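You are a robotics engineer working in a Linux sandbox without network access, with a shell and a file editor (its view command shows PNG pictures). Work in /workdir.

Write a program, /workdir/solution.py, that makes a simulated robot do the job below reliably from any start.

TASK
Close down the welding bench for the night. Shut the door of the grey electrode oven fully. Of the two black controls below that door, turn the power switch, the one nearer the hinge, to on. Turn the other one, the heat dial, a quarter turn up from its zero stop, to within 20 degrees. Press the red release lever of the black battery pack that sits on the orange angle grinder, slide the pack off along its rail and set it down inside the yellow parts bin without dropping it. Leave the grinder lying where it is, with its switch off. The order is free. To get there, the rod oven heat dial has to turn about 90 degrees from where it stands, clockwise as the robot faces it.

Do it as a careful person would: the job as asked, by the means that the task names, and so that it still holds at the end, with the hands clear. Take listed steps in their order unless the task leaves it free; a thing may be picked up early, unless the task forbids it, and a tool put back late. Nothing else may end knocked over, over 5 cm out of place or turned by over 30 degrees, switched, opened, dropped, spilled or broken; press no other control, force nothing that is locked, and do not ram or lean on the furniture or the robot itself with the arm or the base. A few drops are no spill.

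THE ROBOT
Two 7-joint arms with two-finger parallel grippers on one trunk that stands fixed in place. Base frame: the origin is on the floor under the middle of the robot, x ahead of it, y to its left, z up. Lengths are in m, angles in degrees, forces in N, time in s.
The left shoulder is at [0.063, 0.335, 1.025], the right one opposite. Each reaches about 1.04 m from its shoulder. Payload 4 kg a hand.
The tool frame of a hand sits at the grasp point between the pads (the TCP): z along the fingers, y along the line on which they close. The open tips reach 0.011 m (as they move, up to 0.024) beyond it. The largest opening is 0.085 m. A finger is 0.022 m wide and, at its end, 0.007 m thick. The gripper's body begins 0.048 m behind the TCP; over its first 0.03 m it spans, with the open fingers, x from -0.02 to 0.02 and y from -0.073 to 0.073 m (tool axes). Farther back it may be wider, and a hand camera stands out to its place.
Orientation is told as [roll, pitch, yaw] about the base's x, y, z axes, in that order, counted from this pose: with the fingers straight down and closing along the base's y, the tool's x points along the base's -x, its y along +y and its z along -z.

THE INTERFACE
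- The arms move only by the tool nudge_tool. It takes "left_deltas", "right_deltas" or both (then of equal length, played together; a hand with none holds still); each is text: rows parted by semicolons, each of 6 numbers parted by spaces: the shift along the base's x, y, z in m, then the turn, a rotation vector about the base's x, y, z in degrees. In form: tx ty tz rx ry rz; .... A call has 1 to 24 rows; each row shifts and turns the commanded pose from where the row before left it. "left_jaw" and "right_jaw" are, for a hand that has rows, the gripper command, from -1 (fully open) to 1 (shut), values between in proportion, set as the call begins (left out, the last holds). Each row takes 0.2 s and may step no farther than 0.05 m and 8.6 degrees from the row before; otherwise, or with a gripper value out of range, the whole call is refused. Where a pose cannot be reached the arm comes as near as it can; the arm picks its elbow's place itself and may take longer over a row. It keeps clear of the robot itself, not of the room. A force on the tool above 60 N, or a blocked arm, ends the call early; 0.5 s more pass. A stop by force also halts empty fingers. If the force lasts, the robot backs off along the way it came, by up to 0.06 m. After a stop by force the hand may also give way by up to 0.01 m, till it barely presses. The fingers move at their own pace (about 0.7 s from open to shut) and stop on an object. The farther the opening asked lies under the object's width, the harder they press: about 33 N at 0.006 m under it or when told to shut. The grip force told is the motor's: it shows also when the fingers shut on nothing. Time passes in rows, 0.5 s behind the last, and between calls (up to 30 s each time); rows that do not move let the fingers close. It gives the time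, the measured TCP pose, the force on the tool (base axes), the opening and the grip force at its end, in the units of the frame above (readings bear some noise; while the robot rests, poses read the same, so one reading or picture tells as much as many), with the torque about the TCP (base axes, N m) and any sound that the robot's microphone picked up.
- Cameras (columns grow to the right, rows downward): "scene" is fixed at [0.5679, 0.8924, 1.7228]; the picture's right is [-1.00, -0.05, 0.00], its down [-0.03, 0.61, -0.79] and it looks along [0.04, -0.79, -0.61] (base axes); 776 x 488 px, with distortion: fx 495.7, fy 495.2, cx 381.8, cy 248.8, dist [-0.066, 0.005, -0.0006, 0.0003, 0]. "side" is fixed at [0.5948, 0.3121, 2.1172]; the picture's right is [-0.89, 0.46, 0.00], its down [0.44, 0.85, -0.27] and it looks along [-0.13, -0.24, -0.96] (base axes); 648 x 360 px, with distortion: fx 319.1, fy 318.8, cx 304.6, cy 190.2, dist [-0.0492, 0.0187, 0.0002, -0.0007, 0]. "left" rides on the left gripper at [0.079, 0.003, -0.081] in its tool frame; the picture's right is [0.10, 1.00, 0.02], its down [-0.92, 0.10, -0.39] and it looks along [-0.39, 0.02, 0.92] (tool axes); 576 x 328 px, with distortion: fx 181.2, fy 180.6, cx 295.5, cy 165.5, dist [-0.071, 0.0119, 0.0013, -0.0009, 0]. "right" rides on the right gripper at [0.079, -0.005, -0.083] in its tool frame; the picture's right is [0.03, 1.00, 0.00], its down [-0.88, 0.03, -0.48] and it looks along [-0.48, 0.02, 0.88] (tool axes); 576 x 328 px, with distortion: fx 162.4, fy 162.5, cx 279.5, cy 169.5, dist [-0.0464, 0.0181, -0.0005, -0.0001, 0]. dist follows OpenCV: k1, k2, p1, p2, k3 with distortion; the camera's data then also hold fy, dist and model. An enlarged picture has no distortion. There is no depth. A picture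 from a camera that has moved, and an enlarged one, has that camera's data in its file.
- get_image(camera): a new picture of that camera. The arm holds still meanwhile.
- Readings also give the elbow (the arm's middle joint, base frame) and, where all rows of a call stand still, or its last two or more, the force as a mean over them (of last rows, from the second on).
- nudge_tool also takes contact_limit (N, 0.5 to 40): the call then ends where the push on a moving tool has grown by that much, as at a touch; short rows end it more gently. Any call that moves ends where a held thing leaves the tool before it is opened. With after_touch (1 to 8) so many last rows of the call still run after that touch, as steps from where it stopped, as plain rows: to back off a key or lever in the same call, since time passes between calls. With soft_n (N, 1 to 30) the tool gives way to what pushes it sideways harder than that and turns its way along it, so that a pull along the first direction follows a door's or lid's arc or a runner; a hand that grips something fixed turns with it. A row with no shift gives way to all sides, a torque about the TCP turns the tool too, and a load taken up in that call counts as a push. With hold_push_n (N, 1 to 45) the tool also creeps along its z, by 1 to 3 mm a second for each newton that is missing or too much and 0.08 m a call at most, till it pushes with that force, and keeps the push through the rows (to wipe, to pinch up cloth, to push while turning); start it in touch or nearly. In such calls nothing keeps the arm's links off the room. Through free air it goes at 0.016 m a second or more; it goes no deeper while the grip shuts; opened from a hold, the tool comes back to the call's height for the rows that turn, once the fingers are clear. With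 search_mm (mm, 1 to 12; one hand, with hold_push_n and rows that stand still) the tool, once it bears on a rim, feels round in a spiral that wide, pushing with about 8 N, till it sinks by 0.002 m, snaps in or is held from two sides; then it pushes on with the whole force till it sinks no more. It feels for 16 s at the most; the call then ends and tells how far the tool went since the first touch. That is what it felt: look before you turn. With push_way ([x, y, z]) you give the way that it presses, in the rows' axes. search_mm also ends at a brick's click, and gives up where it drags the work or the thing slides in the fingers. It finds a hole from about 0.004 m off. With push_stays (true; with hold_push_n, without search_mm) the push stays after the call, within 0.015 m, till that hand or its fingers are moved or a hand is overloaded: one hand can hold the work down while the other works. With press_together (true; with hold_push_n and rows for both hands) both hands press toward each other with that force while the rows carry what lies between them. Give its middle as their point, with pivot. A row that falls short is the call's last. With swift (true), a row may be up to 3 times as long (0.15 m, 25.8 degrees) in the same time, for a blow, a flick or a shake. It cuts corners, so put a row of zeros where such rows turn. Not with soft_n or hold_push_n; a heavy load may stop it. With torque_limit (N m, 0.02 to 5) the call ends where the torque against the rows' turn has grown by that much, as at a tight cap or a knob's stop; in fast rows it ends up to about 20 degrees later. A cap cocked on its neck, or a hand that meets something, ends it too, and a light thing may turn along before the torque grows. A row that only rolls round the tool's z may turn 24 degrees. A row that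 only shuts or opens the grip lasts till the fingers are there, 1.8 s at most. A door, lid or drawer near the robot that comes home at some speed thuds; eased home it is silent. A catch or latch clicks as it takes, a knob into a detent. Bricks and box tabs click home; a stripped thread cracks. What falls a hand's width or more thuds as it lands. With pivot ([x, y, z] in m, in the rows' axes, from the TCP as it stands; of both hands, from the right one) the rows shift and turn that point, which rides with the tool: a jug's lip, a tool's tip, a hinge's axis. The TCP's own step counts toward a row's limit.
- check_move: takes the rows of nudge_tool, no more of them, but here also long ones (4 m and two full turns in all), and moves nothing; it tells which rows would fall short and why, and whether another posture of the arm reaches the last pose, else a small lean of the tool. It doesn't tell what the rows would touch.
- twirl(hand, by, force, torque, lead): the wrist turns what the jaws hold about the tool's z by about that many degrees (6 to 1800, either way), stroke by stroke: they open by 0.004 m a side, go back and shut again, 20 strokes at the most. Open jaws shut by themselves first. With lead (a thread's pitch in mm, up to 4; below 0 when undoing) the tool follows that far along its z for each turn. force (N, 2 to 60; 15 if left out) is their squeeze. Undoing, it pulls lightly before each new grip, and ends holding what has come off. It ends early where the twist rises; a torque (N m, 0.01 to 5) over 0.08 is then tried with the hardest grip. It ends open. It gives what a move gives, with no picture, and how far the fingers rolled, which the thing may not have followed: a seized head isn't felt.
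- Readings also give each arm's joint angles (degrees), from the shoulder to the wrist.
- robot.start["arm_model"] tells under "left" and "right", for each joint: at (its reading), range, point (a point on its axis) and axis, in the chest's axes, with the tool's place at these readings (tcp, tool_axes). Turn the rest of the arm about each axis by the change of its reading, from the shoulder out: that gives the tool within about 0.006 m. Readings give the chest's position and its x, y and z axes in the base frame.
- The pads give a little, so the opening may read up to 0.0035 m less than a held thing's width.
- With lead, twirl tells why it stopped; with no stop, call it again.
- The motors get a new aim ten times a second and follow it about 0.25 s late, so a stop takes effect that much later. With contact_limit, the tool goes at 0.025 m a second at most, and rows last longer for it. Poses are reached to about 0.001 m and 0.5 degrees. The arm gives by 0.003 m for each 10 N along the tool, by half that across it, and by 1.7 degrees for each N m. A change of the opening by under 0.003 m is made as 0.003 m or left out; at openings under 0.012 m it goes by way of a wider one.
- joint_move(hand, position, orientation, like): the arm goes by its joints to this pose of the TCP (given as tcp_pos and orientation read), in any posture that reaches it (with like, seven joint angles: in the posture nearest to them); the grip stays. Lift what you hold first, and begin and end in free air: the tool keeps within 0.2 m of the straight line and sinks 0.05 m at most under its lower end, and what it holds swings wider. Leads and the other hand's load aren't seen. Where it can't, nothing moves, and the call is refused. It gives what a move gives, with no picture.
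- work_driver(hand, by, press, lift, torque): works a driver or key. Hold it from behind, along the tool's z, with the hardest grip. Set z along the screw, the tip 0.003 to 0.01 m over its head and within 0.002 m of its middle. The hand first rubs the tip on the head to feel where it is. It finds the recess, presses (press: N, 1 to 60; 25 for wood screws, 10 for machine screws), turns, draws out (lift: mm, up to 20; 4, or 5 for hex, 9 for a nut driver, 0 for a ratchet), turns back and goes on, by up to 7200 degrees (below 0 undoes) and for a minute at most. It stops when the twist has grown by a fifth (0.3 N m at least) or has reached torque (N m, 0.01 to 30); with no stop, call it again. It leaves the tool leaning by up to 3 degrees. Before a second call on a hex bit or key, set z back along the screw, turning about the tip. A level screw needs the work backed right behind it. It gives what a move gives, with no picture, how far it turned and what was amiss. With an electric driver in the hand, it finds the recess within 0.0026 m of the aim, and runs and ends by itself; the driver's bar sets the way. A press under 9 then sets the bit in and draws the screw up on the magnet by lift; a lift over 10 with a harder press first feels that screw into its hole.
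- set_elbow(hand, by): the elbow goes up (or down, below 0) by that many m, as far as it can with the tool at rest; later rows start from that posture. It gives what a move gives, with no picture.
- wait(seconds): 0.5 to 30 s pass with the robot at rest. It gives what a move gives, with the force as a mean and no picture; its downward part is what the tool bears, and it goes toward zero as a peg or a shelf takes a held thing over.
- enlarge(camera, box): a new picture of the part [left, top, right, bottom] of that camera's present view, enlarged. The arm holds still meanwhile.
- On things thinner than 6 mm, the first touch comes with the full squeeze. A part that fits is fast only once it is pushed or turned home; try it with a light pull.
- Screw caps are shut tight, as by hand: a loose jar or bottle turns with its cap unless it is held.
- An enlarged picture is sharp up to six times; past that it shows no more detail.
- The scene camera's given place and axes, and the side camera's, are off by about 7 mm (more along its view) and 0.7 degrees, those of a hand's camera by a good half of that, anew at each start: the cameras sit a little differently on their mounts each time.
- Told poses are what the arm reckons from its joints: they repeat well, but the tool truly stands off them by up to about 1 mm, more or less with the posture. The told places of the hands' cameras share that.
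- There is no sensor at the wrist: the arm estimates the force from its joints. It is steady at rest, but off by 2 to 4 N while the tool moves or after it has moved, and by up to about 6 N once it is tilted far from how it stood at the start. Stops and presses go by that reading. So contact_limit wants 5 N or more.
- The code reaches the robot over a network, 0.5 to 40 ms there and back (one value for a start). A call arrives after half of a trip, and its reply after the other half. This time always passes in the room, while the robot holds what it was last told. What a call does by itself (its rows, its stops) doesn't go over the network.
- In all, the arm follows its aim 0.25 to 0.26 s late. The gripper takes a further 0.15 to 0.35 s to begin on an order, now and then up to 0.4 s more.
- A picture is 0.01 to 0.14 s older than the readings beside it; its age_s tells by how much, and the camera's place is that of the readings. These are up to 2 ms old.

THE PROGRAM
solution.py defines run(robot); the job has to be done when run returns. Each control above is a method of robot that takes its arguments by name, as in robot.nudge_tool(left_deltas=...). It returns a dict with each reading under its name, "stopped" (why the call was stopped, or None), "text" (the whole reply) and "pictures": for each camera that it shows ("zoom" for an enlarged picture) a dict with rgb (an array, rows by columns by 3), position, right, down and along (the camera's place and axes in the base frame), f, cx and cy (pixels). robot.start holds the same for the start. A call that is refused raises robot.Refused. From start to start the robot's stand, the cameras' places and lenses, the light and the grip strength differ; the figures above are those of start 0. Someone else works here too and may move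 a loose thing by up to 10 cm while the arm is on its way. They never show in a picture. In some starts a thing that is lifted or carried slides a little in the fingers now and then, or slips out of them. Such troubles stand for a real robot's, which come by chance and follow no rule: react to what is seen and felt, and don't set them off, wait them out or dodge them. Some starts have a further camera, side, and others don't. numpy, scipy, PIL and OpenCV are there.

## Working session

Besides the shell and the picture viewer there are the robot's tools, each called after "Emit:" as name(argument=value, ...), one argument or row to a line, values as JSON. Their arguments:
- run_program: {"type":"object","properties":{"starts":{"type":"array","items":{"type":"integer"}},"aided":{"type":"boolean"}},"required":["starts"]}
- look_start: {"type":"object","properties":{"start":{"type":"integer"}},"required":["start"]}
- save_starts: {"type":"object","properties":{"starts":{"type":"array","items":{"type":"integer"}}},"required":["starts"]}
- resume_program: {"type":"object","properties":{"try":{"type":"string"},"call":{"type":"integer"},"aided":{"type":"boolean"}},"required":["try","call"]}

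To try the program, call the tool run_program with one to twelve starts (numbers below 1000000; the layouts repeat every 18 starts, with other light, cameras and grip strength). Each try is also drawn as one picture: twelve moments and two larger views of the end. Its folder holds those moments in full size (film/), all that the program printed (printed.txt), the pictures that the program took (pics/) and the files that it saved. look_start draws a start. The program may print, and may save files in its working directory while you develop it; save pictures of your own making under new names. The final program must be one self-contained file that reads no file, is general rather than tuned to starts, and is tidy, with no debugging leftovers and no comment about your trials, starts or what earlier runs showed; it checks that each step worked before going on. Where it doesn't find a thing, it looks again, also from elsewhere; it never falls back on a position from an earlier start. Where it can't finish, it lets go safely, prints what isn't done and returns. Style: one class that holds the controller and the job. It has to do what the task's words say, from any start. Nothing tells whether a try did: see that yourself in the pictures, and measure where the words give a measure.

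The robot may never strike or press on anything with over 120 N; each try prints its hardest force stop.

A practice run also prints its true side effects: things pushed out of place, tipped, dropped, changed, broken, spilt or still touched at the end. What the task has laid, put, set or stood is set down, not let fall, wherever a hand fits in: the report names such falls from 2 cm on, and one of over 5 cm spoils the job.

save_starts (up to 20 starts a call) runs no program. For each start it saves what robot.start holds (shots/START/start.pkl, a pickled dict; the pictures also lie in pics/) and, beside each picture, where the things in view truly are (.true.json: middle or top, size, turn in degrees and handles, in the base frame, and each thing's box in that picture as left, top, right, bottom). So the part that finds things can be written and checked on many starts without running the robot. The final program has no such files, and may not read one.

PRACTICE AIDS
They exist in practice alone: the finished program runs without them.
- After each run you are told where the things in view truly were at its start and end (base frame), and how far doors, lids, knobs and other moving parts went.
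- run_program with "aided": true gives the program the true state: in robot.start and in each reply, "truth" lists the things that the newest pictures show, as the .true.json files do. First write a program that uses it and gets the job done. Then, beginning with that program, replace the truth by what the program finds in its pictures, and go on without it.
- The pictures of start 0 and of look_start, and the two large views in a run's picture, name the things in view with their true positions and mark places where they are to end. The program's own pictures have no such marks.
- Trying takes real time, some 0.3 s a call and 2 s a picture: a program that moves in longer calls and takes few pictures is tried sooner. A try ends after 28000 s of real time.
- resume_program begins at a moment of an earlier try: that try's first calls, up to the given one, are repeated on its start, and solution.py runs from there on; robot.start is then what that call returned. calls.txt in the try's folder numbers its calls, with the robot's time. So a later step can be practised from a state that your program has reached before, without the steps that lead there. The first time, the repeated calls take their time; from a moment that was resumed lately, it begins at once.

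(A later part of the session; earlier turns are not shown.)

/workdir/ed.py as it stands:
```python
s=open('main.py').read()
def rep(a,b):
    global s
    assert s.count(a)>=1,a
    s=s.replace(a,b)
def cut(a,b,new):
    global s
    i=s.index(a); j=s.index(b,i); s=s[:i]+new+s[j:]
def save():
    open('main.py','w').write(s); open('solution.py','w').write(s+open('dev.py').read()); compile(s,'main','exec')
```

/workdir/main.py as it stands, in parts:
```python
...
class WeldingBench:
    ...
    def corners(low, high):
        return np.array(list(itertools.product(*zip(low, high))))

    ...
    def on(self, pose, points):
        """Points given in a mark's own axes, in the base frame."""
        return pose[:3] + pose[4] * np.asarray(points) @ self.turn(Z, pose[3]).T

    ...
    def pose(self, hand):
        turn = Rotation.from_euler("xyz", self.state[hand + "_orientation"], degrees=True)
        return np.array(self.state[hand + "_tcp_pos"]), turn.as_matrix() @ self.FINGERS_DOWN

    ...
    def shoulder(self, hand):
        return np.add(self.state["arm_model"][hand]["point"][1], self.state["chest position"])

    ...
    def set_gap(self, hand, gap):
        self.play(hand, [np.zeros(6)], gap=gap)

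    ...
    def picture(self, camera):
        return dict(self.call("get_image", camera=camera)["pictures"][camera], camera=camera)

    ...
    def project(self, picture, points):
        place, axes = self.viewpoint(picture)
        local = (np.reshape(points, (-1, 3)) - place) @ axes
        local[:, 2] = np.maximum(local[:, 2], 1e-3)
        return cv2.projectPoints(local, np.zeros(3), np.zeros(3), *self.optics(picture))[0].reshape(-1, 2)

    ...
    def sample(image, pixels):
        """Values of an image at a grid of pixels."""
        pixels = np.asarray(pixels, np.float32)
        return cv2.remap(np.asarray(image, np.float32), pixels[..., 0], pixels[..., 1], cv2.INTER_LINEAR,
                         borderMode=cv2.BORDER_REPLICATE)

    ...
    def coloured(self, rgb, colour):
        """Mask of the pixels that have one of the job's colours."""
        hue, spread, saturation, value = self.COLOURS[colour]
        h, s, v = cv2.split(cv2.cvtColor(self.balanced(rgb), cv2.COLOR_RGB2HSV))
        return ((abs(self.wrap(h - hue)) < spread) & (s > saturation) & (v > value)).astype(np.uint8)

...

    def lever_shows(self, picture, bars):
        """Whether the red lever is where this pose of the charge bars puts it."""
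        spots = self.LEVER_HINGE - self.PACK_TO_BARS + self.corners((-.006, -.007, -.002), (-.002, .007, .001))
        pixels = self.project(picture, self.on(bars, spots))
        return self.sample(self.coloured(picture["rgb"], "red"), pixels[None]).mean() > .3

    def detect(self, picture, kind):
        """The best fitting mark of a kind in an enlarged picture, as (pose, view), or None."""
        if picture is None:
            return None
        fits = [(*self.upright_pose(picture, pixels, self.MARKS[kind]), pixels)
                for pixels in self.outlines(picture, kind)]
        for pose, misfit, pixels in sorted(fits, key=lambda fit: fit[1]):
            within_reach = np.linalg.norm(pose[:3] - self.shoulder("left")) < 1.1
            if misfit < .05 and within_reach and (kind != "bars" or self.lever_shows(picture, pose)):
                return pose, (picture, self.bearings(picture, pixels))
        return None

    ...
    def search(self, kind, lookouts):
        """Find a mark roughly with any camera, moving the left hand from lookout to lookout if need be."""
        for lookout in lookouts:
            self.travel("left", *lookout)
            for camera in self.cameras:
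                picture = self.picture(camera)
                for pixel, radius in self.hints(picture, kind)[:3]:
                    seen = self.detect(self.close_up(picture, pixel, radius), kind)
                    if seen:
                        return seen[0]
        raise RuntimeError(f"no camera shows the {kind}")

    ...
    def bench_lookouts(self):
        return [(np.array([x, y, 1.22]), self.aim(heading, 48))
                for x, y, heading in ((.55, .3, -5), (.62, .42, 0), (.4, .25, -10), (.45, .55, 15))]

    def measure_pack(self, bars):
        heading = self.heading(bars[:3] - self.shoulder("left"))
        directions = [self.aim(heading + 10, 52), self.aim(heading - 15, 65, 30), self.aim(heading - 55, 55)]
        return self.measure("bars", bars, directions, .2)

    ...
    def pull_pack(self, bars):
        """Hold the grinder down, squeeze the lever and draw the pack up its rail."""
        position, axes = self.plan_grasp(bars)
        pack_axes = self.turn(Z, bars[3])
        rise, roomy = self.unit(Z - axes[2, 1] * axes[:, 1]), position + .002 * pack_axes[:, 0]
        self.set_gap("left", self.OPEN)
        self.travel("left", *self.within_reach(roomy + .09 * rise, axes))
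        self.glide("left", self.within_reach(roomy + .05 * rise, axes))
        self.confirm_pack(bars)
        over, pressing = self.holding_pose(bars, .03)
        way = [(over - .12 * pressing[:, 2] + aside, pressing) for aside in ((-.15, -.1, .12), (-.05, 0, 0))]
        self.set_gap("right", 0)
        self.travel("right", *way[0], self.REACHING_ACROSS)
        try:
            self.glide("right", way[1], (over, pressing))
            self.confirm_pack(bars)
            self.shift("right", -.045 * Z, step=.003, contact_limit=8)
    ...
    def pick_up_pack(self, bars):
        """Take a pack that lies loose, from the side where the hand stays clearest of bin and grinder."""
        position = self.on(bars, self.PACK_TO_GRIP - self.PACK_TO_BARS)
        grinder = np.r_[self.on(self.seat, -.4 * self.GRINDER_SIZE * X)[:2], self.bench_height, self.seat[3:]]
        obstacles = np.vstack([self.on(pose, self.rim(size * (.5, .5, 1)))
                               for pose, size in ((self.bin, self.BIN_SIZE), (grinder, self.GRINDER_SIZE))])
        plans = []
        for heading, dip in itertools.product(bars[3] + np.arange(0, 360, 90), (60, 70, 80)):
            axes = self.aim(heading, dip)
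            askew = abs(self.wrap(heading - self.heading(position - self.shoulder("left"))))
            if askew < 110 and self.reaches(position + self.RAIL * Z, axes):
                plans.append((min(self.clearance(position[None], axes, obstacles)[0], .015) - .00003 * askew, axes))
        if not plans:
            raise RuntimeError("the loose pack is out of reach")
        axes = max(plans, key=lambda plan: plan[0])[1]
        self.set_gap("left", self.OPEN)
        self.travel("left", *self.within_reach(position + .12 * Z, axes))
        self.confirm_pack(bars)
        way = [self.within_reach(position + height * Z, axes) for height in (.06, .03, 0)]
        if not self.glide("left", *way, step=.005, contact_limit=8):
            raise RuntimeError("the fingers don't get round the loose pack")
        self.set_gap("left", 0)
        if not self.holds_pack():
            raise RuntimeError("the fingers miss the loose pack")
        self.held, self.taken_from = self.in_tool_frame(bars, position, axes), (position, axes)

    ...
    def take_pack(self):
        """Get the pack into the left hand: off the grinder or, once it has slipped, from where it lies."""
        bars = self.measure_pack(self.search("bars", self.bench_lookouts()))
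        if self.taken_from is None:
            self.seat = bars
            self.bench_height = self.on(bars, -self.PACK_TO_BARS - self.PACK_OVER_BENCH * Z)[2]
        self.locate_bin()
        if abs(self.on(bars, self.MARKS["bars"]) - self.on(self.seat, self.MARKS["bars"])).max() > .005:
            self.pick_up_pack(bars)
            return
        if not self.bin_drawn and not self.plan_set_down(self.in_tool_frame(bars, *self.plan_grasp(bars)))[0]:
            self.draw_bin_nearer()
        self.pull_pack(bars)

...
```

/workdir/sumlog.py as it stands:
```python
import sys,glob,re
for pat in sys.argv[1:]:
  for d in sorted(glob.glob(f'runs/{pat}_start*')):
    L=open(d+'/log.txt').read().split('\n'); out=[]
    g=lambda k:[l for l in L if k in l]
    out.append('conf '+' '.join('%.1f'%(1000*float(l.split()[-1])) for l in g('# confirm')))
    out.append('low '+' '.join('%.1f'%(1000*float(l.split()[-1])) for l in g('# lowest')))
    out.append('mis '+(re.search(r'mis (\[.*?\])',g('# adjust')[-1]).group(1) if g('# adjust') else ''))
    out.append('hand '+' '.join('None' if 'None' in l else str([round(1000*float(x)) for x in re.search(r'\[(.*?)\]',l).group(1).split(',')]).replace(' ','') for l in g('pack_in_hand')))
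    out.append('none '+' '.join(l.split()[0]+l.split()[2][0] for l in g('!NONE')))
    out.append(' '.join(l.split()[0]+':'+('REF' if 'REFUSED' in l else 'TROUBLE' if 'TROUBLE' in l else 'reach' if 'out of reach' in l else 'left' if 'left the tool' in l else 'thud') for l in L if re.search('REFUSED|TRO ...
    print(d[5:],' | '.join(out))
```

View /workdir/tmp/m.png

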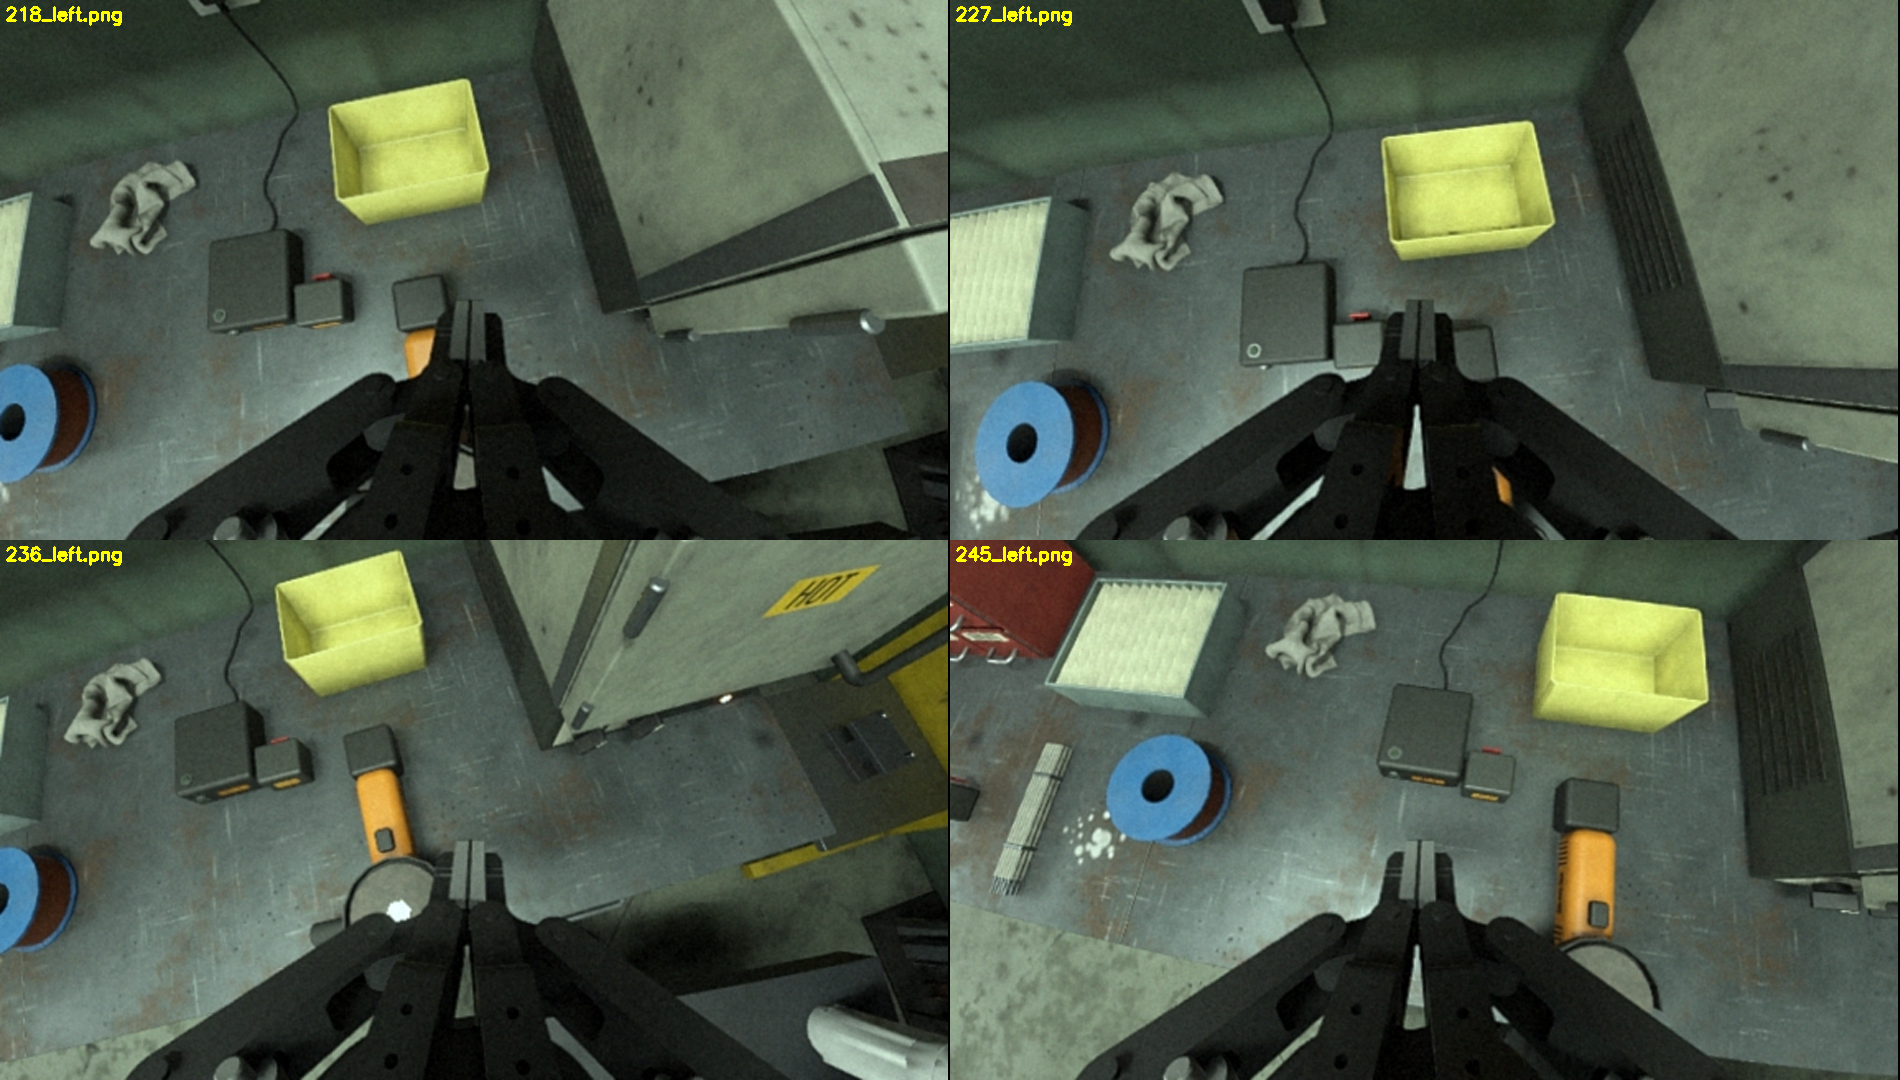

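```bash
cd /workdir && cat > tmp/e5.py <<'E'
from ed import *
cut("    def lever_shows(self, picture, bars):","    def detect(self, picture, kind):",'''    def shows(self, picture, colour, bars, spot):
        """Whether a picture has a colour round a spot given from the pack's middle."""
        spots = spot - self.PACK_TO_BARS + self.corners((-.006, -.007, -.002), (-.002, .007, .001))
        pixels = self.project(picture, self.on(bars, spots))
        return self.sample(self.coloured(picture["rgb"], colour), pixels[None]).mean() > .3

    def is_grinders_pack(self, picture, bars):
        """Tell the pack from any spare: it sits on the orange grinder, or has slipped on its way from there."""
        if self.taken_from:
            return np.linalg.norm(bars[:3] - self.seat[:3]) < .35
        return self.shows(picture, "orange", bars, self.PACK_TO_BODY_TOP)

''')
rep('''            within_reach = np.linalg.norm(pose[:3] - self.shoulder("left")) < 1.1
            if misfit < .05 and within_reach and (kind != "bars" or self.lever_shows(picture, pose)):
''','''            near = np.linalg.norm(pose[:3] - self.shoulder("left")) < 1.1
            if misfit < .05 and near and (kind != "bars" or self.shows(picture, "red", pose, self.LEVER_HINGE)):
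''')
rep('''                    if seen:
                        return seen[0]
''','''                    if seen and (kind != "bars" or self.is_grinders_pack(picture, seen[0])):
                        return seen[0]
''')
rep('''        bars = self.measure_pack(self.search("bars", self.bench_lookouts()))
        if self.taken_from is None:
''','''        self.set_gap("left", self.OPEN)
        bars = self.measure_pack(self.search("bars", self.bench_lookouts()))
        if not self.taken_from:
''')
rep('''        axes = max(plans, key=lambda plan: plan[0])[1]
        self.set_gap("left", self.OPEN)
''','''        axes = max(plans, key=lambda plan: plan[0])[1]
''')
save()
E
python3 tmp/e5.py; python3 -c "
import random
random.seed(5)
print([random.randrange(100,55000)*18+k for k in (12,15,16,17,0,1,2,5,7,8,10,11)])"
```

```text
[736608, 303135, 876850, 424745, 939834, 816283, 874604, 770963, 627055, 36008, 551080, 917165]
```

Emit:
run_program(
  starts=[736608,303135,876850,424745,939834,816283,874604,770963,627055,36008,551080,917165],
)

```text
start 736608: the program ran to its end; ended at 215 s after 118 calls; force stops 0; side effects: none; picture: runs/027_start736608/film.png
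truly, at the start (base frame, m): rod oven door middle [0.49, -0.137, 1.121], turned to 35.0 degrees (shut 0.0, open 110.0); rod oven power switch middle [0.598, -0.039, 0.96], turned to -0.0 degrees (shut 0.0, open 90.0); rod oven heat dial middle [0.596, -0.119, 0.96], turned to -0.0 degrees (shut 0.0, open 120.0); angle grinder middle [0.569, 0.281, 0.94], turned 179.0 degrees; battery pack middle [0.68, 0.249, 0.972], turned 179.0 degrees; parts bin middle [0.895, 0.223, 0.944], turned 179.0 degrees; grinding disc middle [0.451, 0.254, 0.976], turned to 0.0 degrees (shut 0.0, open 360.0); angle grinder switch middle [0.541, 0.252, 0.968], slid to 0.0 (shut 0.0, open 0.012)
truly, at the end (base frame, m): rod oven door middle [0.591, -0.162, 1.121], turned to -0.0 degrees (shut 0.0, open 110.0); rod oven power switch middle [0.598, -0.04, 0.96], turned to 90.0 degrees (shut 0.0, open 90.0); rod oven heat dial middle [0.596, -0.12, 0.96], turned to 90.8 degrees (shut 0.0, open 120.0); angle grinder middle [0.569, 0.281, 0.94], turned 179.0 degrees; battery pack middle [0.88, 0.203, 0.926], turned -99.0 degrees; parts bin middle [0.895, 0.223, 0.944], turned 179.0 degrees; grinding disc middle [0.451, 0.254, 0.976], turned to 0.0 degrees (shut 0.0, open 360.0); angle grinder switch middle [0.541, 0.252, 0.968], slid to 0.0 (shut 0.0, open 0.012)
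truly, parts that move: rod oven door turns from 0 (shut) to 110 (open) degrees: 35 at the start, -0 to 35 on the way, -0 at the end; rod oven power switch turns from 0 (shut) to 90 (open) degrees: -0 at the start, -0 to 90 on the way, 90 at the end; rod oven heat dial turns from 0 (shut) to 120 (open) degrees: -0 at the start, -0 to 90.8 on the way, 90.8 at the end; grinding disc turns from 0 (shut) to 360 (open) degrees: 0 at the start, 0 to 0 on the way, 0 at the end; angle grinder switch slides from 0 (shut) to 12 (open) mm: 0 at the start, 0 to 0 on the way, 0 at the end; first battery pack release turns from 0 (shut) to 14 (open) degrees: -0 at the start, -0 to 13.5 on the way, -0 at the end; welding bench fourth drawer slides from 0 (shut) to 340 (open) mm: 0 at the start, 0 to 0 on the way, 0 at the end; welding bench third drawer slides from 0 (shut) to 340 (open) mm: 0 at the start, 0 to 0 on the way, 0 at the end
done: shut the oven door
done: turn the power switch on
done: turn the heat dial up
done: put the battery pack in the bin
done: clear the hands

start 303135: the program ran to its end; ended at 217 s after 119 calls; force stops 0; side effects: none; picture: runs/027_start303135/film.png
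truly, at the start (base frame, m): rod oven door middle [0.481, -0.131, 1.129], turned to 35.0 degrees (shut 0.0, open 110.0); rod oven power switch middle [0.58, -0.024, 0.969], turned to -0.0 degrees (shut 0.0, open 90.0); rod oven heat dial middle [0.585, -0.104, 0.969], turned to -0.0 degrees (shut 0.0, open 120.0); angle grinder middle [0.523, 0.292, 0.949], turned -176.0 degrees; battery pack middle [0.637, 0.27, 0.981], turned -176.0 degrees; parts bin middle [0.853, 0.264, 0.953], turned -176.0 degrees; grinding disc middle [0.407, 0.255, 0.985], turned to 0.0 degrees (shut 0.0, open 360.0); angle grinder switch middle [0.497, 0.261, 0.977], slid to 0.0 (shut 0.0, open 0.012); first battery pack release middle [0.675, 0.272, 0.989], turned to -0.0 degrees (shut 0.0, open 14.0)
truly, at the end (base frame, m): rod oven door middle [0.584, -0.146, 1.129], turned to -0.0 degrees (shut 0.0, open 110.0); rod oven power switch middle [0.58, -0.025, 0.969], turned to 90.0 degrees (shut 0.0, open 90.0); rod oven heat dial middle [0.585, -0.104, 0.969], turned to 90.9 degrees (shut 0.0, open 120.0); angle grinder middle [0.523, 0.293, 0.949], turned -176.0 degrees; battery pack middle [0.842, 0.252, 0.935], turned -84.0 degrees; parts bin middle [0.853, 0.264, 0.953], turned -176.0 degrees; grinding disc middle [0.407, 0.256, 0.985], turned to 0.0 degrees (shut 0.0, open 360.0); angle grinder switch middle [0.497, 0.261, 0.977], slid to 0.0 (shut 0.0, open 0.012)
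truly, parts that move: rod oven door turns from 0 (shut) to 110 (open) degrees: 35 at the start, -0 to 35 on the way, -0 at the end; rod oven power switch turns from 0 (shut) to 90 (open) degrees: -0 at the start, -0 to 90 on the way, 90 at the end; rod oven heat dial turns from 0 (shut) to 120 (open) degrees: -0 at the start, -0 to 90.9 on the way, 90.9 at the end; grinding disc turns from 0 (shut) to 360 (open) degrees: 0 at the start, 0 to 0 on the way, 0 at the end; angle grinder switch slides from 0 (shut) to 12 (open) mm: 0 at the start, 0 to 0 on the way, 0 at the end; first battery pack release turns from 0 (shut) to 14 (open) degrees: -0 at the start, -0 to 14 on the way, -0 at the end; welding bench fourth drawer slides from 0 (shut) to 340 (open) mm: 0 at the start, 0 to 0 on the way, 0 at the end; welding bench third drawer slides from 0 (shut) to 340 (open) mm: 0 at the start, 0 to 0 on the way, 0 at the end
done: shut the oven door
done: turn the power switch on
done: turn the heat dial up
done: put the battery pack in the bin
done: clear the hands

start 876850: the program ran to its end; ended at 219 s after 118 calls; force stops 0; side effects: none; picture: runs/027_start876850/film.png
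truly, at the start (base frame, m): rod oven door middle [0.466, -0.134, 1.117], turned to 40.8 degrees (shut 0.0, open 110.0); rod oven power switch middle [0.591, -0.049, 0.957], turned to -0.0 degrees (shut 0.0, open 90.0); rod oven heat dial middle [0.587, -0.129, 0.956], turned to -0.0 degrees (shut 0.0, open 120.0); angle grinder middle [0.571, 0.272, 0.937], turned 177.0 degrees; battery pack middle [0.682, 0.236, 0.969], turned 177.0 degrees; parts bin middle [0.895, 0.205, 0.941], turned 177.0 degrees; grinding disc middle [0.452, 0.248, 0.973], turned to 0.0 degrees (shut 0.0, open 360.0); angle grinder switch middle [0.542, 0.243, 0.965], slid to 0.0 (shut 0.0, open 0.012)
truly, at the end (base frame, m): rod oven door middle [0.581, -0.171, 1.117], turned to -0.0 degrees (shut 0.0, open 110.0); rod oven power switch middle [0.591, -0.05, 0.957], turned to 90.0 degrees (shut 0.0, open 90.0); rod oven heat dial middle [0.587, -0.13, 0.957], turned to 91.1 degrees (shut 0.0, open 120.0); angle grinder middle [0.572, 0.272, 0.937], turned 177.0 degrees; battery pack middle [0.884, 0.193, 0.923], turned -90.0 degrees; parts bin middle [0.895, 0.205, 0.941], turned 177.0 degrees; grinding disc middle [0.453, 0.249, 0.973], turned to 0.0 degrees (shut 0.0, open 360.0); angle grinder switch middle [0.543, 0.244, 0.965], slid to 0.0 (shut 0.0, open 0.012)
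truly, parts that move: rod oven door turns from 0 (shut) to 110 (open) degrees: 40.8 at the start, -0 to 40.8 on the way, -0 at the end; rod oven power switch turns from 0 (shut) to 90 (open) degrees: -0 at the start, -0 to 90 on the way, 90 at the end; rod oven heat dial turns from 0 (shut) to 120 (open) degrees: -0 at the start, -0 to 91.1 on the way, 91.1 at the end; grinding disc turns from 0 (shut) to 360 (open) degrees: 0 at the start, 0 to 0 on the way, 0 at the end; angle grinder switch slides from 0 (shut) to 12 (open) mm: 0 at the start, 0 to 0 on the way, 0 at the end; first battery pack release turns from 0 (shut) to 14 (open) degrees: -0 at the start, -0 to 14 on the way, -0 at the end; welding bench fourth drawer slides from 0 (shut) to 340 (open) mm: 0 at the start, 0 to 0 on the way, 0 at the end; welding bench third drawer slides from 0 (shut) to 340 (open) mm: 0 at the start, 0 to 0 on the way, 0 at the end
done: shut the oven door
done: turn the power switch on
done: turn the heat dial up
done: put the battery pack in the bin
done: clear the hands

start 424745: the program ran to its end; ended at 217 s after 118 calls; force stops 0; side effects: none; picture: runs/027_start424745/film.png
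truly, at the start (base frame, m): rod oven door middle [0.47, -0.113, 1.111], turned to 42.8 degrees (shut 0.0, open 110.0); rod oven power switch middle [0.598, -0.03, 0.951], turned to -0.0 degrees (shut 0.0, open 90.0); rod oven heat dial middle [0.595, -0.11, 0.951], turned to -0.0 degrees (shut 0.0, open 120.0); angle grinder middle [0.572, 0.29, 0.931], turned 178.0 degrees; battery pack middle [0.683, 0.257, 0.963], turned 178.0 degrees; parts bin middle [0.898, 0.229, 0.935], turned 178.0 degrees; grinding disc middle [0.454, 0.264, 0.967], turned to 0.0 degrees (shut 0.0, open 360.0); angle grinder switch middle [0.544, 0.261, 0.959], slid to 0.0 (shut 0.0, open 0.012)
truly, at the end (base frame, m): rod oven door middle [0.59, -0.153, 1.111], turned to -0.0 degrees (shut 0.0, open 110.0); rod oven power switch middle [0.598, -0.031, 0.951], turned to 90.0 degrees (shut 0.0, open 90.0); rod oven heat dial middle [0.595, -0.111, 0.951], turned to 90.7 degrees (shut 0.0, open 120.0); angle grinder middle [0.573, 0.291, 0.931], turned 178.0 degrees; battery pack middle [0.882, 0.212, 0.917], turned -96.0 degrees; parts bin middle [0.897, 0.229, 0.935], turned 178.0 degrees; grinding disc middle [0.455, 0.265, 0.967], turned to -0.0 degrees (shut 0.0, open 360.0); angle grinder switch middle [0.544, 0.262, 0.959], slid to 0.0 (shut 0.0, open 0.012)
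truly, parts that move: rod oven door turns from 0 (shut) to 110 (open) degrees: 42.8 at the start, -0 to 42.8 on the way, -0 at the end; rod oven power switch turns from 0 (shut) to 90 (open) degrees: -0 at the start, -0 to 90 on the way, 90 at the end; rod oven heat dial turns from 0 (shut) to 120 (open) degrees: -0 at the start, -0 to 90.7 on the way, 90.7 at the end; grinding disc turns from 0 (shut) to 360 (open) degrees: 0 at the start, 0 to 0 on the way, -0 at the end; angle grinder switch slides from 0 (shut) to 12 (open) mm: 0 at the start, 0 to 0 on the way, 0 at the end; first battery pack release turns from 0 (shut) to 14 (open) degrees: -0 at the start, -0 to 12.3 on the way, -0 at the end; welding bench fourth drawer slides from 0 (shut) to 340 (open) mm: 0 at the start, 0 to 0 on the way, 0 at the end; welding bench third drawer slides from 0 (shut) to 340 (open) mm: 0 at the start, 0 to 0 on the way, 0 at the end
done: shut the oven door
done: turn the power switch on
done: turn the heat dial up
done: put the battery pack in the bin
done: clear the hands

start 939834: the program ran to its end; ended at 223 s after 118 calls; force stops 0; side effects: none; picture: runs/027_start939834/film.png
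truly, at the start (base frame, m): rod oven door middle [0.498, -0.078, 1.125], turned to 41.9 degrees (shut 0.0, open 110.0); rod oven power switch middle [0.614, 0.019, 0.964], turned to -0.0 degrees (shut 0.0, open 90.0); rod oven heat dial middle [0.619, -0.061, 0.964], turned to -0.0 degrees (shut 0.0, open 120.0); angle grinder middle [0.556, 0.335, 0.945], turned -176.0 degrees; battery pack middle [0.67, 0.313, 0.977], turned -176.0 degrees; parts bin middle [0.886, 0.307, 0.949], turned -176.0 degrees; grinding disc middle [0.441, 0.298, 0.981], turned to 0.0 degrees (shut 0.0, open 360.0); angle grinder switch middle [0.531, 0.304, 0.973], slid to 0.0 (shut 0.0, open 0.012)
truly, at the end (base frame, m): rod oven door middle [0.619, -0.104, 1.125], turned to -0.0 degrees (shut 0.0, open 110.0); rod oven power switch middle [0.614, 0.018, 0.964], turned to 90.0 degrees (shut 0.0, open 90.0); rod oven heat dial middle [0.619, -0.062, 0.964], turned to 91.3 degrees (shut 0.0, open 120.0); angle grinder middle [0.557, 0.335, 0.945], turned -176.0 degrees; battery pack middle [0.875, 0.301, 0.93], turned -86.0 degrees; parts bin middle [0.886, 0.307, 0.949], turned -176.0 degrees; grinding disc middle [0.442, 0.298, 0.981], turned to -0.0 degrees (shut 0.0, open 360.0); angle grinder switch middle [0.532, 0.304, 0.973], slid to 0.0 (shut 0.0, open 0.012)
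truly, parts that move: rod oven door turns from 0 (shut) to 110 (open) degrees: 41.9 at the start, -0 to 41.9 on the way, -0 at the end; rod oven power switch turns from 0 (shut) to 90 (open) degrees: -0 at the start, -0 to 90 on the way, 90 at the end; rod oven heat dial turns from 0 (shut) to 120 (open) degrees: -0 at the start, -0 to 91.3 on the way, 91.3 at the end; grinding disc turns from 0 (shut) to 360 (open) degrees: 0 at the start, 0 to 0 on the way, -0 at the end; angle grinder switch slides from 0 (shut) to 12 (open) mm: 0 at the start, 0 to 0 on the way, 0 at the end; first battery pack release turns from 0 (shut) to 14 (open) degrees: -0 at the start, -0 to 13.7 on the way, -0 at the end; welding bench fourth drawer slides from 0 (shut) to 340 (open) mm: 0 at the start, 0 to 0 on the way, 0 at the end; welding bench third drawer slides from 0 (shut) to 340 (open) mm: 0 at the start, 0 to 0 on the way, 0 at the end
done: shut the oven door
done: turn the power switch on
done: turn the heat dial up
done: put the battery pack in the bin
done: clear the hands

start 816283: the program ran to its end; ended at 217 s after 119 calls; force stops 0; side effects: none; picture: runs/027_start816283/film.png
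truly, at the start (base frame, m): rod oven door middle [0.448, -0.175, 1.122], turned to 35.0 degrees (shut 0.0, open 110.0); rod oven power switch middle [0.552, -0.074, 0.962], turned to -0.0 degrees (shut 0.0, open 90.0); rod oven heat dial middle [0.553, -0.154, 0.962], turned to -0.0 degrees (shut 0.0, open 120.0); angle grinder middle [0.512, 0.245, 0.942], turned -179.0 degrees; battery pack middle [0.625, 0.217, 0.974], turned -179.0 degrees; parts bin middle [0.84, 0.199, 0.946], turned -179.0 degrees; grinding disc middle [0.395, 0.214, 0.978], turned to 0.0 degrees (shut 0.0, open 360.0); angle grinder switch middle [0.485, 0.215, 0.97], slid to 0.0 (shut 0.0, open 0.012); first battery pack release middle [0.662, 0.217, 0.982], turned to -0.0 degrees (shut 0.0, open 14.0)
truly, at the end (base frame, m): rod oven door middle [0.55, -0.196, 1.122], turned to -0.0 degrees (shut 0.0, open 110.0); rod oven power switch middle [0.552, -0.074, 0.962], turned to 90.0 degrees (shut 0.0, open 90.0); rod oven heat dial middle [0.553, -0.154, 0.962], turned to 90.8 degrees (shut 0.0, open 120.0); angle grinder middle [0.512, 0.245, 0.942], turned -179.0 degrees; battery pack middle [0.828, 0.178, 0.928], turned -90.0 degrees; parts bin middle [0.84, 0.199, 0.946], turned -179.0 degrees; grinding disc middle [0.395, 0.214, 0.978], turned to 0.0 degrees (shut 0.0, open 360.0); angle grinder switch middle [0.485, 0.215, 0.97], slid to 0.0 (shut 0.0, open 0.012)
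truly, parts that move: rod oven door turns from 0 (shut) to 110 (open) degrees: 35 at the start, -0 to 35 on the way, -0 at the end; rod oven power switch turns from 0 (shut) to 90 (open) degrees: -0 at the start, -0 to 90 on the way, 90 at the end; rod oven heat dial turns from 0 (shut) to 120 (open) degrees: -0 at the start, -0 to 90.8 on the way, 90.8 at the end; grinding disc turns from 0 (shut) to 360 (open) degrees: 0 at the start, 0 to 0 on the way, 0 at the end; angle grinder switch slides from 0 (shut) to 12 (open) mm: 0 at the start, 0 to 0 on the way, 0 at the end; first battery pack release turns from 0 (shut) to 14 (open) degrees: -0 at the start, -0 to 13.5 on the way, -0 at the end; welding bench fourth drawer slides from 0 (shut) to 340 (open) mm: 0 at the start, 0 to 0 on the way, 0 at the end; welding bench third drawer slides from 0 (shut) to 340 (open) mm: 0 at the start, 0 to 0 on the way, 0 at the end
done: shut the oven door
done: turn the power switch on
done: turn the heat dial up
done: put the battery pack in the bin
done: clear the hands

start 874604: the program ran to its end; ended at 210 s after 118 calls; force stops 0; side effects: none; picture: runs/027_start874604/film.png
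truly, at the start (base frame, m): rod oven door middle [0.511, -0.187, 1.114], turned to 35.0 degrees (shut 0.0, open 110.0); rod oven power switch middle [0.604, -0.075, 0.953], turned to -0.0 degrees (shut 0.0, open 90.0); rod oven heat dial middle [0.614, -0.155, 0.953], turned to -0.0 degrees (shut 0.0, open 120.0); angle grinder middle [0.532, 0.238, 0.933], turned -173.0 degrees; battery pack middle [0.647, 0.221, 0.965], turned -173.0 degrees; parts bin middle [0.863, 0.226, 0.937], turned -173.0 degrees; grinding disc middle [0.418, 0.195, 0.969], turned to 0.0 degrees (shut 0.0, open 360.0); angle grinder switch middle [0.508, 0.205, 0.961], slid to 0.0 (shut 0.0, open 0.012); first battery pack release middle [0.685, 0.225, 0.973], turned to -0.0 degrees (shut 0.0, open 14.0)
truly, at the end (base frame, m): rod oven door middle [0.615, -0.198, 1.114], turned to -0.0 degrees (shut 0.0, open 110.0); rod oven power switch middle [0.605, -0.076, 0.953], turned to 90.0 degrees (shut 0.0, open 90.0); rod oven heat dial middle [0.614, -0.155, 0.953], turned to 91.3 degrees (shut 0.0, open 120.0); angle grinder middle [0.532, 0.238, 0.933], turned -173.0 degrees; battery pack middle [0.857, 0.213, 0.919], turned -77.0 degrees; parts bin middle [0.863, 0.226, 0.937], turned -173.0 degrees; grinding disc middle [0.418, 0.195, 0.969], turned to 0.0 degrees (shut 0.0, open 360.0); angle grinder switch middle [0.508, 0.205, 0.961], slid to 0.0 (shut 0.0, open 0.012)
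truly, parts that move: rod oven door turns from 0 (shut) to 110 (open) degrees: 35 at the start, -0 to 35 on the way, -0 at the end; rod oven power switch turns from 0 (shut) to 90 (open) degrees: -0 at the start, -0 to 90 on the way, 90 at the end; rod oven heat dial turns from 0 (shut) to 120 (open) degrees: -0 at the start, -0 to 91.3 on the way, 91.3 at the end; grinding disc turns from 0 (shut) to 360 (open) degrees: 0 at the start, 0 to 0 on the way, 0 at the end; angle grinder switch slides from 0 (shut) to 12 (open) mm: 0 at the start, 0 to 0 on the way, 0 at the end; first battery pack release turns from 0 (shut) to 14 (open) degrees: -0 at the start, -0 to 13.9 on the way, -0 at the end; welding bench fourth drawer slides from 0 (shut) to 340 (open) mm: 0 at the start, 0 to 0 on the way, 0 at the end; welding bench third drawer slides from 0 (shut) to 340 (open) mm: 0 at the start, 0 to 0 on the way, 0 at the end
done: shut the oven door
done: turn the power switch on
done: turn the heat dial up
done: put the battery pack in the bin
done: clear the hands

start 770963: the program ran to its end; ended at 216 s after 118 calls; force stops 0; side effects: none; picture: runs/027_start770963/film.png
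truly, at the start (base frame, m): rod oven door middle [0.49, -0.068, 1.119], turned to 39.1 degrees (shut 0.0, open 110.0); rod oven power switch middle [0.606, 0.025, 0.958], turned to -0.0 degrees (shut 0.0, open 90.0); rod oven heat dial middle [0.606, -0.055, 0.958], turned to -0.0 degrees (shut 0.0, open 120.0); angle grinder middle [0.571, 0.344, 0.938], turned 180.0 degrees; battery pack middle [0.683, 0.314, 0.97], turned 180.0 degrees; parts bin middle [0.898, 0.293, 0.942], turned 180.0 degrees; grinding disc middle [0.453, 0.315, 0.974], turned to 0.0 degrees (shut 0.0, open 360.0); angle grinder switch middle [0.543, 0.315, 0.966], slid to 0.0 (shut 0.0, open 0.012)
truly, at the end (base frame, m): rod oven door middle [0.602, -0.098, 1.119], turned to -0.0 degrees (shut 0.0, open 110.0); rod oven power switch middle [0.606, 0.024, 0.958], turned to 90.0 degrees (shut 0.0, open 90.0); rod oven heat dial middle [0.606, -0.056, 0.958], turned to 91.0 degrees (shut 0.0, open 120.0); angle grinder middle [0.571, 0.344, 0.938], turned 180.0 degrees; battery pack middle [0.881, 0.265, 0.924], turned -92.0 degrees; parts bin middle [0.898, 0.293, 0.942], turned 180.0 degrees; grinding disc middle [0.453, 0.315, 0.974], turned to -0.0 degrees (shut 0.0, open 360.0); angle grinder switch middle [0.543, 0.315, 0.966], slid to 0.0 (shut 0.0, open 0.012)
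truly, parts that move: rod oven door turns from 0 (shut) to 110 (open) degrees: 39.1 at the start, -0 to 39.1 on the way, -0 at the end; rod oven power switch turns from 0 (shut) to 90 (open) degrees: -0 at the start, -0 to 90 on the way, 90 at the end; rod oven heat dial turns from 0 (shut) to 120 (open) degrees: -0 at the start, -0 to 91 on the way, 91 at the end; grinding disc turns from 0 (shut) to 360 (open) degrees: 0 at the start, 0 to 0 on the way, -0 at the end; angle grinder switch slides from 0 (shut) to 12 (open) mm: 0 at the start, 0 to 0 on the way, 0 at the end; first battery pack release turns from 0 (shut) to 14 (open) degrees: -0 at the start, -0 to 12.6 on the way, -0 at the end; welding bench fourth drawer slides from 0 (shut) to 340 (open) mm: 0 at the start, 0 to 0 on the way, 0 at the end; welding bench third drawer slides from 0 (shut) to 340 (open) mm: 0 at the start, 0 to 0 on the way, 0 at the end
done: shut the oven door
done: turn the power switch on
done: turn the heat dial up
done: put the battery pack in the bin
done: clear the hands

start 627055: the program ran to its end; ended at 209 s after 120 calls; force stops 0; side effects: none; picture: runs/027_start627055/film.png
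truly, at the start (base frame, m): rod oven door middle [0.443, -0.224, 1.126], turned to 35.0 degrees (shut 0.0, open 110.0); rod oven power switch middle [0.557, -0.133, 0.966], turned to -0.0 degrees (shut 0.0, open 90.0); rod oven heat dial middle [0.55, -0.213, 0.966], turned to -0.0 degrees (shut 0.0, open 120.0); angle grinder middle [0.547, 0.188, 0.946], turned 175.0 degrees; battery pack middle [0.657, 0.149, 0.978], turned 175.0 degrees; parts bin middle [0.869, 0.111, 0.95], turned 175.0 degrees; grinding disc middle [0.428, 0.169, 0.982], turned to 0.0 degrees (shut 0.0, open 360.0); angle grinder switch middle [0.517, 0.161, 0.974], slid to 0.0 (shut 0.0, open 0.012); first battery pack release middle [0.694, 0.146, 0.986], turned to -0.0 degrees (shut 0.0, open 14.0)
truly, at the end (base frame, m): rod oven door middle [0.543, -0.255, 1.126], turned to -0.0 degrees (shut 0.0, open 110.0); rod oven power switch middle [0.557, -0.134, 0.966], turned to 90.0 degrees (shut 0.0, open 90.0); rod oven heat dial middle [0.55, -0.213, 0.966], turned to 90.8 degrees (shut 0.0, open 120.0); angle grinder middle [0.547, 0.188, 0.946], turned 175.0 degrees; battery pack middle [0.853, 0.101, 0.932], turned -98.0 degrees; parts bin middle [0.869, 0.111, 0.95], turned 175.0 degrees; grinding disc middle [0.428, 0.169, 0.982], turned to 0.0 degrees (shut 0.0, open 360.0); angle grinder switch middle [0.517, 0.161, 0.974], slid to 0.0 (shut 0.0, open 0.012)
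truly, parts that move: rod oven door turns from 0 (shut) to 110 (open) degrees: 35 at the start, -0 to 35 on the way, -0 at the end; rod oven power switch turns from 0 (shut) to 90 (open) degrees: -0 at the start, -0 to 90 on the way, 90 at the end; rod oven heat dial turns from 0 (shut) to 120 (open) degrees: -0 at the start, -0 to 90.8 on the way, 90.8 at the end; grinding disc turns from 0 (shut) to 360 (open) degrees: 0 at the start, 0 to 0 on the way, 0 at the end; angle grinder switch slides from 0 (shut) to 12 (open) mm: 0 at the start, 0 to 0 on the way, 0 at the end; first battery pack release turns from 0 (shut) to 14 (open) degrees: -0 at the start, -0 to 14 on the way, -0 at the end; welding bench fourth drawer slides from 0 (shut) to 340 (open) mm: 0 at the start, 0 to 0 on the way, 0 at the end; welding bench third drawer slides from 0 (shut) to 340 (open) mm: 0 at the start, 0 to 0 on the way, 0 at the end
done: shut the oven door
done: turn the power switch on
done: turn the heat dial up
done: put the battery pack in the bin
done: clear the hands

start 36008: the program ran to its end; ended at 219 s after 119 calls; force stops 0; side effects: none; picture: runs/027_start36008/film.png
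truly, at the start (base frame, m): rod oven door middle [0.481, -0.1, 1.131], turned to 35.0 degrees (shut 0.0, open 110.0); rod oven power switch middle [0.584, 0.003, 0.97], turned to -0.0 degrees (shut 0.0, open 90.0); rod oven heat dial middle [0.586, -0.077, 0.97], turned to -0.0 degrees (shut 0.0, open 120.0); angle grinder middle [0.537, 0.321, 0.951], turned -178.0 degrees; battery pack middle [0.65, 0.295, 0.983], turned -178.0 degrees; parts bin middle [0.866, 0.282, 0.955], turned -178.0 degrees; grinding disc middle [0.421, 0.288, 0.987], turned to 0.0 degrees (shut 0.0, open 360.0); angle grinder switch middle [0.511, 0.291, 0.978], slid to 0.0 (shut 0.0, open 0.012); first battery pack release middle [0.688, 0.296, 0.99], turned to -0.0 degrees (shut 0.0, open 14.0)
truly, at the end (base frame, m): rod oven door middle [0.584, -0.12, 1.131], turned to -0.0 degrees (shut 0.0, open 110.0); rod oven power switch middle [0.584, 0.002, 0.97], turned to 90.0 degrees (shut 0.0, open 90.0); rod oven heat dial middle [0.586, -0.077, 0.97], turned to 91.1 degrees (shut 0.0, open 120.0); angle grinder middle [0.537, 0.321, 0.951], turned -178.0 degrees; battery pack middle [0.85, 0.264, 0.936], turned -98.0 degrees; parts bin middle [0.866, 0.282, 0.955], turned -178.0 degrees; grinding disc middle [0.421, 0.288, 0.987], turned to 0.0 degrees (shut 0.0, open 360.0); angle grinder switch middle [0.511, 0.291, 0.978], slid to 0.0 (shut 0.0, open 0.012)
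truly, parts that move: rod oven door turns from 0 (shut) to 110 (open) degrees: 35 at the start, -0 to 35 on the way, -0 at the end; rod oven power switch turns from 0 (shut) to 90 (open) degrees: -0 at the start, -0 to 90 on the way, 90 at the end; rod oven heat dial turns from 0 (shut) to 120 (open) degrees: -0 at the start, -0 to 91.1 on the way, 91.1 at the end; grinding disc turns from 0 (shut) to 360 (open) degrees: 0 at the start, 0 to 0 on the way, 0 at the end; angle grinder switch slides from 0 (shut) to 12 (open) mm: 0 at the start, 0 to 0 on the way, 0 at the end; first battery pack release turns from 0 (shut) to 14 (open) degrees: -0 at the start, -0 to 14 on the way, -0 at the end; welding bench fourth drawer slides from 0 (shut) to 340 (open) mm: 0 at the start, 0 to 0 on the way, 0 at the end; welding bench third drawer slides from 0 (shut) to 340 (open) mm: 0 at the start, 0 to 0 on the way, 0 at the end
done: shut the oven door
done: turn the power switch on
done: turn the heat dial up
done: put the battery pack in the bin
done: clear the hands

start 551080: the program ran to its end; ended at 216 s after 119 calls; force stops 0; side effects: none; picture: runs/027_start551080/film.png
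truly, at the start (base frame, m): rod oven door middle [0.491, -0.069, 1.111], turned to 38.7 degrees (shut 0.0, open 110.0); rod oven power switch middle [0.594, 0.039, 0.951], turned to -0.0 degrees (shut 0.0, open 90.0); rod oven heat dial middle [0.603, -0.04, 0.95], turned to -0.0 degrees (shut 0.0, open 120.0); angle grinder middle [0.519, 0.352, 0.931], turned -173.0 degrees; battery pack middle [0.634, 0.336, 0.963], turned -173.0 degrees; parts bin middle [0.85, 0.342, 0.935], turned -173.0 degrees; grinding disc middle [0.405, 0.308, 0.967], turned to 0.0 degrees (shut 0.0, open 360.0); angle grinder switch middle [0.495, 0.319, 0.959], slid to 0.0 (shut 0.0, open 0.012)
truly, at the end (base frame, m): rod oven door middle [0.605, -0.083, 1.111], turned to -0.0 degrees (shut 0.0, open 110.0); rod oven power switch middle [0.594, 0.038, 0.951], turned to 90.0 degrees (shut 0.0, open 90.0); rod oven heat dial middle [0.603, -0.041, 0.951], turned to 90.9 degrees (shut 0.0, open 120.0); angle grinder middle [0.519, 0.352, 0.931], turned -173.0 degrees; battery pack middle [0.855, 0.332, 0.917], turned -69.0 degrees; parts bin middle [0.85, 0.342, 0.935], turned -173.0 degrees; grinding disc middle [0.405, 0.308, 0.967], turned to 0.0 degrees (shut 0.0, open 360.0); angle grinder switch middle [0.495, 0.319, 0.959], slid to 0.0 (shut 0.0, open 0.012)
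truly, parts that move: rod oven door turns from 0 (shut) to 110 (open) degrees: 38.7 at the start, -0 to 38.7 on the way, -0 at the end; rod oven power switch turns from 0 (shut) to 90 (open) degrees: -0 at the start, -0 to 90 on the way, 90 at the end; rod oven heat dial turns from 0 (shut) to 120 (open) degrees: -0 at the start, -0 to 90.9 on the way, 90.9 at the end; grinding disc turns from 0 (shut) to 360 (open) degrees: 0 at the start, 0 to 0 on the way, 0 at the end; angle grinder switch slides from 0 (shut) to 12 (open) mm: 0 at the start, 0 to 0 on the way, 0 at the end; welding bench fourth drawer slides from 0 (shut) to 340 (open) mm: 0 at the start, 0 to 0 on the way, 0 at the end; first battery pack release turns from 0 (shut) to 14 (open) degrees: -0 at the start, -0 to 13.8 on the way, -0 at the end; welding bench third drawer slides from 0 (shut) to 340 (open) mm: 0 at the start, 0 to 0 on the way, 0 at the end
done: shut the oven door
done: turn the power switch on
done: turn the heat dial up
done: put the battery pack in the bin
done: clear the hands

start 917165: the program ran to its end; ended at 213 s after 119 calls; force stops 0; side effects: none; picture: runs/027_start917165/film.png
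truly, at the start (base frame, m): rod oven door middle [0.48, -0.117, 1.118], turned to 35.0 degrees (shut 0.0, open 110.0); rod oven power switch middle [0.581, -0.012, 0.958], turned to -0.0 degrees (shut 0.0, open 90.0); rod oven heat dial middle [0.585, -0.092, 0.958], turned to -0.0 degrees (shut 0.0, open 120.0); angle grinder middle [0.531, 0.305, 0.938], turned -178.0 degrees; battery pack middle [0.645, 0.28, 0.97], turned -178.0 degrees; parts bin middle [0.86, 0.27, 0.942], turned -178.0 degrees; grinding disc middle [0.415, 0.271, 0.974], turned to 0.0 degrees (shut 0.0, open 360.0); angle grinder switch middle [0.505, 0.275, 0.966], slid to 0.0 (shut 0.0, open 0.012); first battery pack release middle [0.683, 0.282, 0.978], turned to -0.0 degrees (shut 0.0, open 14.0)
truly, at the end (base frame, m): rod oven door middle [0.583, -0.135, 1.118], turned to -0.0 degrees (shut 0.0, open 110.0); rod oven power switch middle [0.581, -0.013, 0.958], turned to 90.0 degrees (shut 0.0, open 90.0); rod oven heat dial middle [0.585, -0.093, 0.958], turned to 90.8 degrees (shut 0.0, open 120.0); angle grinder middle [0.531, 0.306, 0.938], turned -177.0 degrees; battery pack middle [0.85, 0.257, 0.924], turned -85.0 degrees; parts bin middle [0.86, 0.27, 0.942], turned -178.0 degrees; grinding disc middle [0.415, 0.271, 0.974], turned to -0.0 degrees (shut 0.0, open 360.0); angle grinder switch middle [0.505, 0.275, 0.966], slid to 0.0 (shut 0.0, open 0.012)
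truly, parts that move: rod oven door turns from 0 (shut) to 110 (open) degrees: 35 at the start, -0 to 35 on the way, -0 at the end; rod oven power switch turns from 0 (shut) to 90 (open) degrees: -0 at the start, -0 to 90 on the way, 90 at the end; rod oven heat dial turns from 0 (shut) to 120 (open) degrees: -0 at the start, -0 to 90.8 on the way, 90.8 at the end; grinding disc turns from 0 (shut) to 360 (open) degrees: 0 at the start, 0 to 0 on the way, -0 at the end; angle grinder switch slides from 0 (shut) to 12 (open) mm: 0 at the start, 0 to 0 on the way, 0 at the end; first battery pack release turns from 0 (shut) to 14 (open) degrees: -0 at the start, -0 to 13.5 on the way, -0 at the end; welding bench fourth drawer slides from 0 (shut) to 340 (open) mm: 0 at the start, 0 to 0 on the way, 0 at the end; welding bench third drawer slides from 0 (shut) to 340 (open) mm: 0 at the start, 0 to 0 on the way, 0 at the end
done: shut the oven door
done: turn the power switch on
done: turn the heat dial up
done: put the battery pack in the bin
done: clear the hands
```

```bash
cd /workdir && python3 sumlog.py 027
```

```text
027_start303135 conf 1.3 1.0 0.8 | low 70.2 4.2 | mis [0.3 0.3 0.9 1.1] | hand [-4,1,11] [-3,1,10] [-3,1,10] | none  | 
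027_start36008 conf 1.1 1.2 1.4 | low 69.7 2.9 | mis [0.2 0.2 0.5 1.3] | hand [-3,1,12] [-2,1,13] [-2,1,12] | none  | 
027_start424745 conf 0.8 1.0 0.7 | low 69.6 3.4 | mis [0.2 0.3 0.3 1.6] | hand [-4,1,11] [-4,1,11] [-4,1,11] | none  | 
027_start551080 conf 1.5 1.4 1.4 | low 68.4 2.2 | mis [0.5 0.3 0.6 1.2] | hand [-3,1,14] [-3,1,14] [-3,1,14] | none  | 
027_start627055 conf 1.2 1.6 1.6 | low 70.2 3.9 | mis [0.9 0.6 0.9 1.1] | hand [-4,-1,12] [-4,-1,13] [-4,-1,13] | none 67b 68b | 
027_start736608 conf 1.2 0.9 1.1 | low 69.5 4.1 | mis [0.3 0.3 0.3 1.5] | hand [-5,1,12] [-4,0,12] [-4,0,12] | none  | 
027_start770963 conf 1.1 1.0 1.1 | low 70.3 5.6 | mis [0.3 0.5 0.3 1.4] | hand [-4,2,9] [-3,1,9] [-3,2,9] | none  | 
027_start816283 conf 0.9 0.9 0.9 | low 70.1 5.0 | mis [0.4 0.5 0.8 1.4] | hand [-3,-1,12] [-2,0,11] [-2,0,12] | none  | 
027_start874604 conf 1.2 1.2 1.2 | low 67.9 2.4 | mis [0.4 0.3 0.6 1.9] | hand [-3,0,13] [-3,1,12] [-2,0,12] | none  | 
027_start876850 conf 0.8 0.8 0.8 | low 68.7 3.2 | mis [0.2 0.4 0.5 1.5] | hand [-5,0,11] [-5,1,11] [-5,1,11] | none  | 
027_start917165 conf 0.9 0.6 0.6 | low 70.3 7.0 | mis [0.5 0.4 0.8 1. ] | hand [-2,0,10] [-2,1,9] [-2,0,9] | none  | 
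027_start939834 conf 0.9 0.8 1.0 | low 69.6 5.8 | mis [0.2 0.4 0.8 1.1] | hand [-2,0,9] [-2,0,9] [-2,0,9] | none  | 
```

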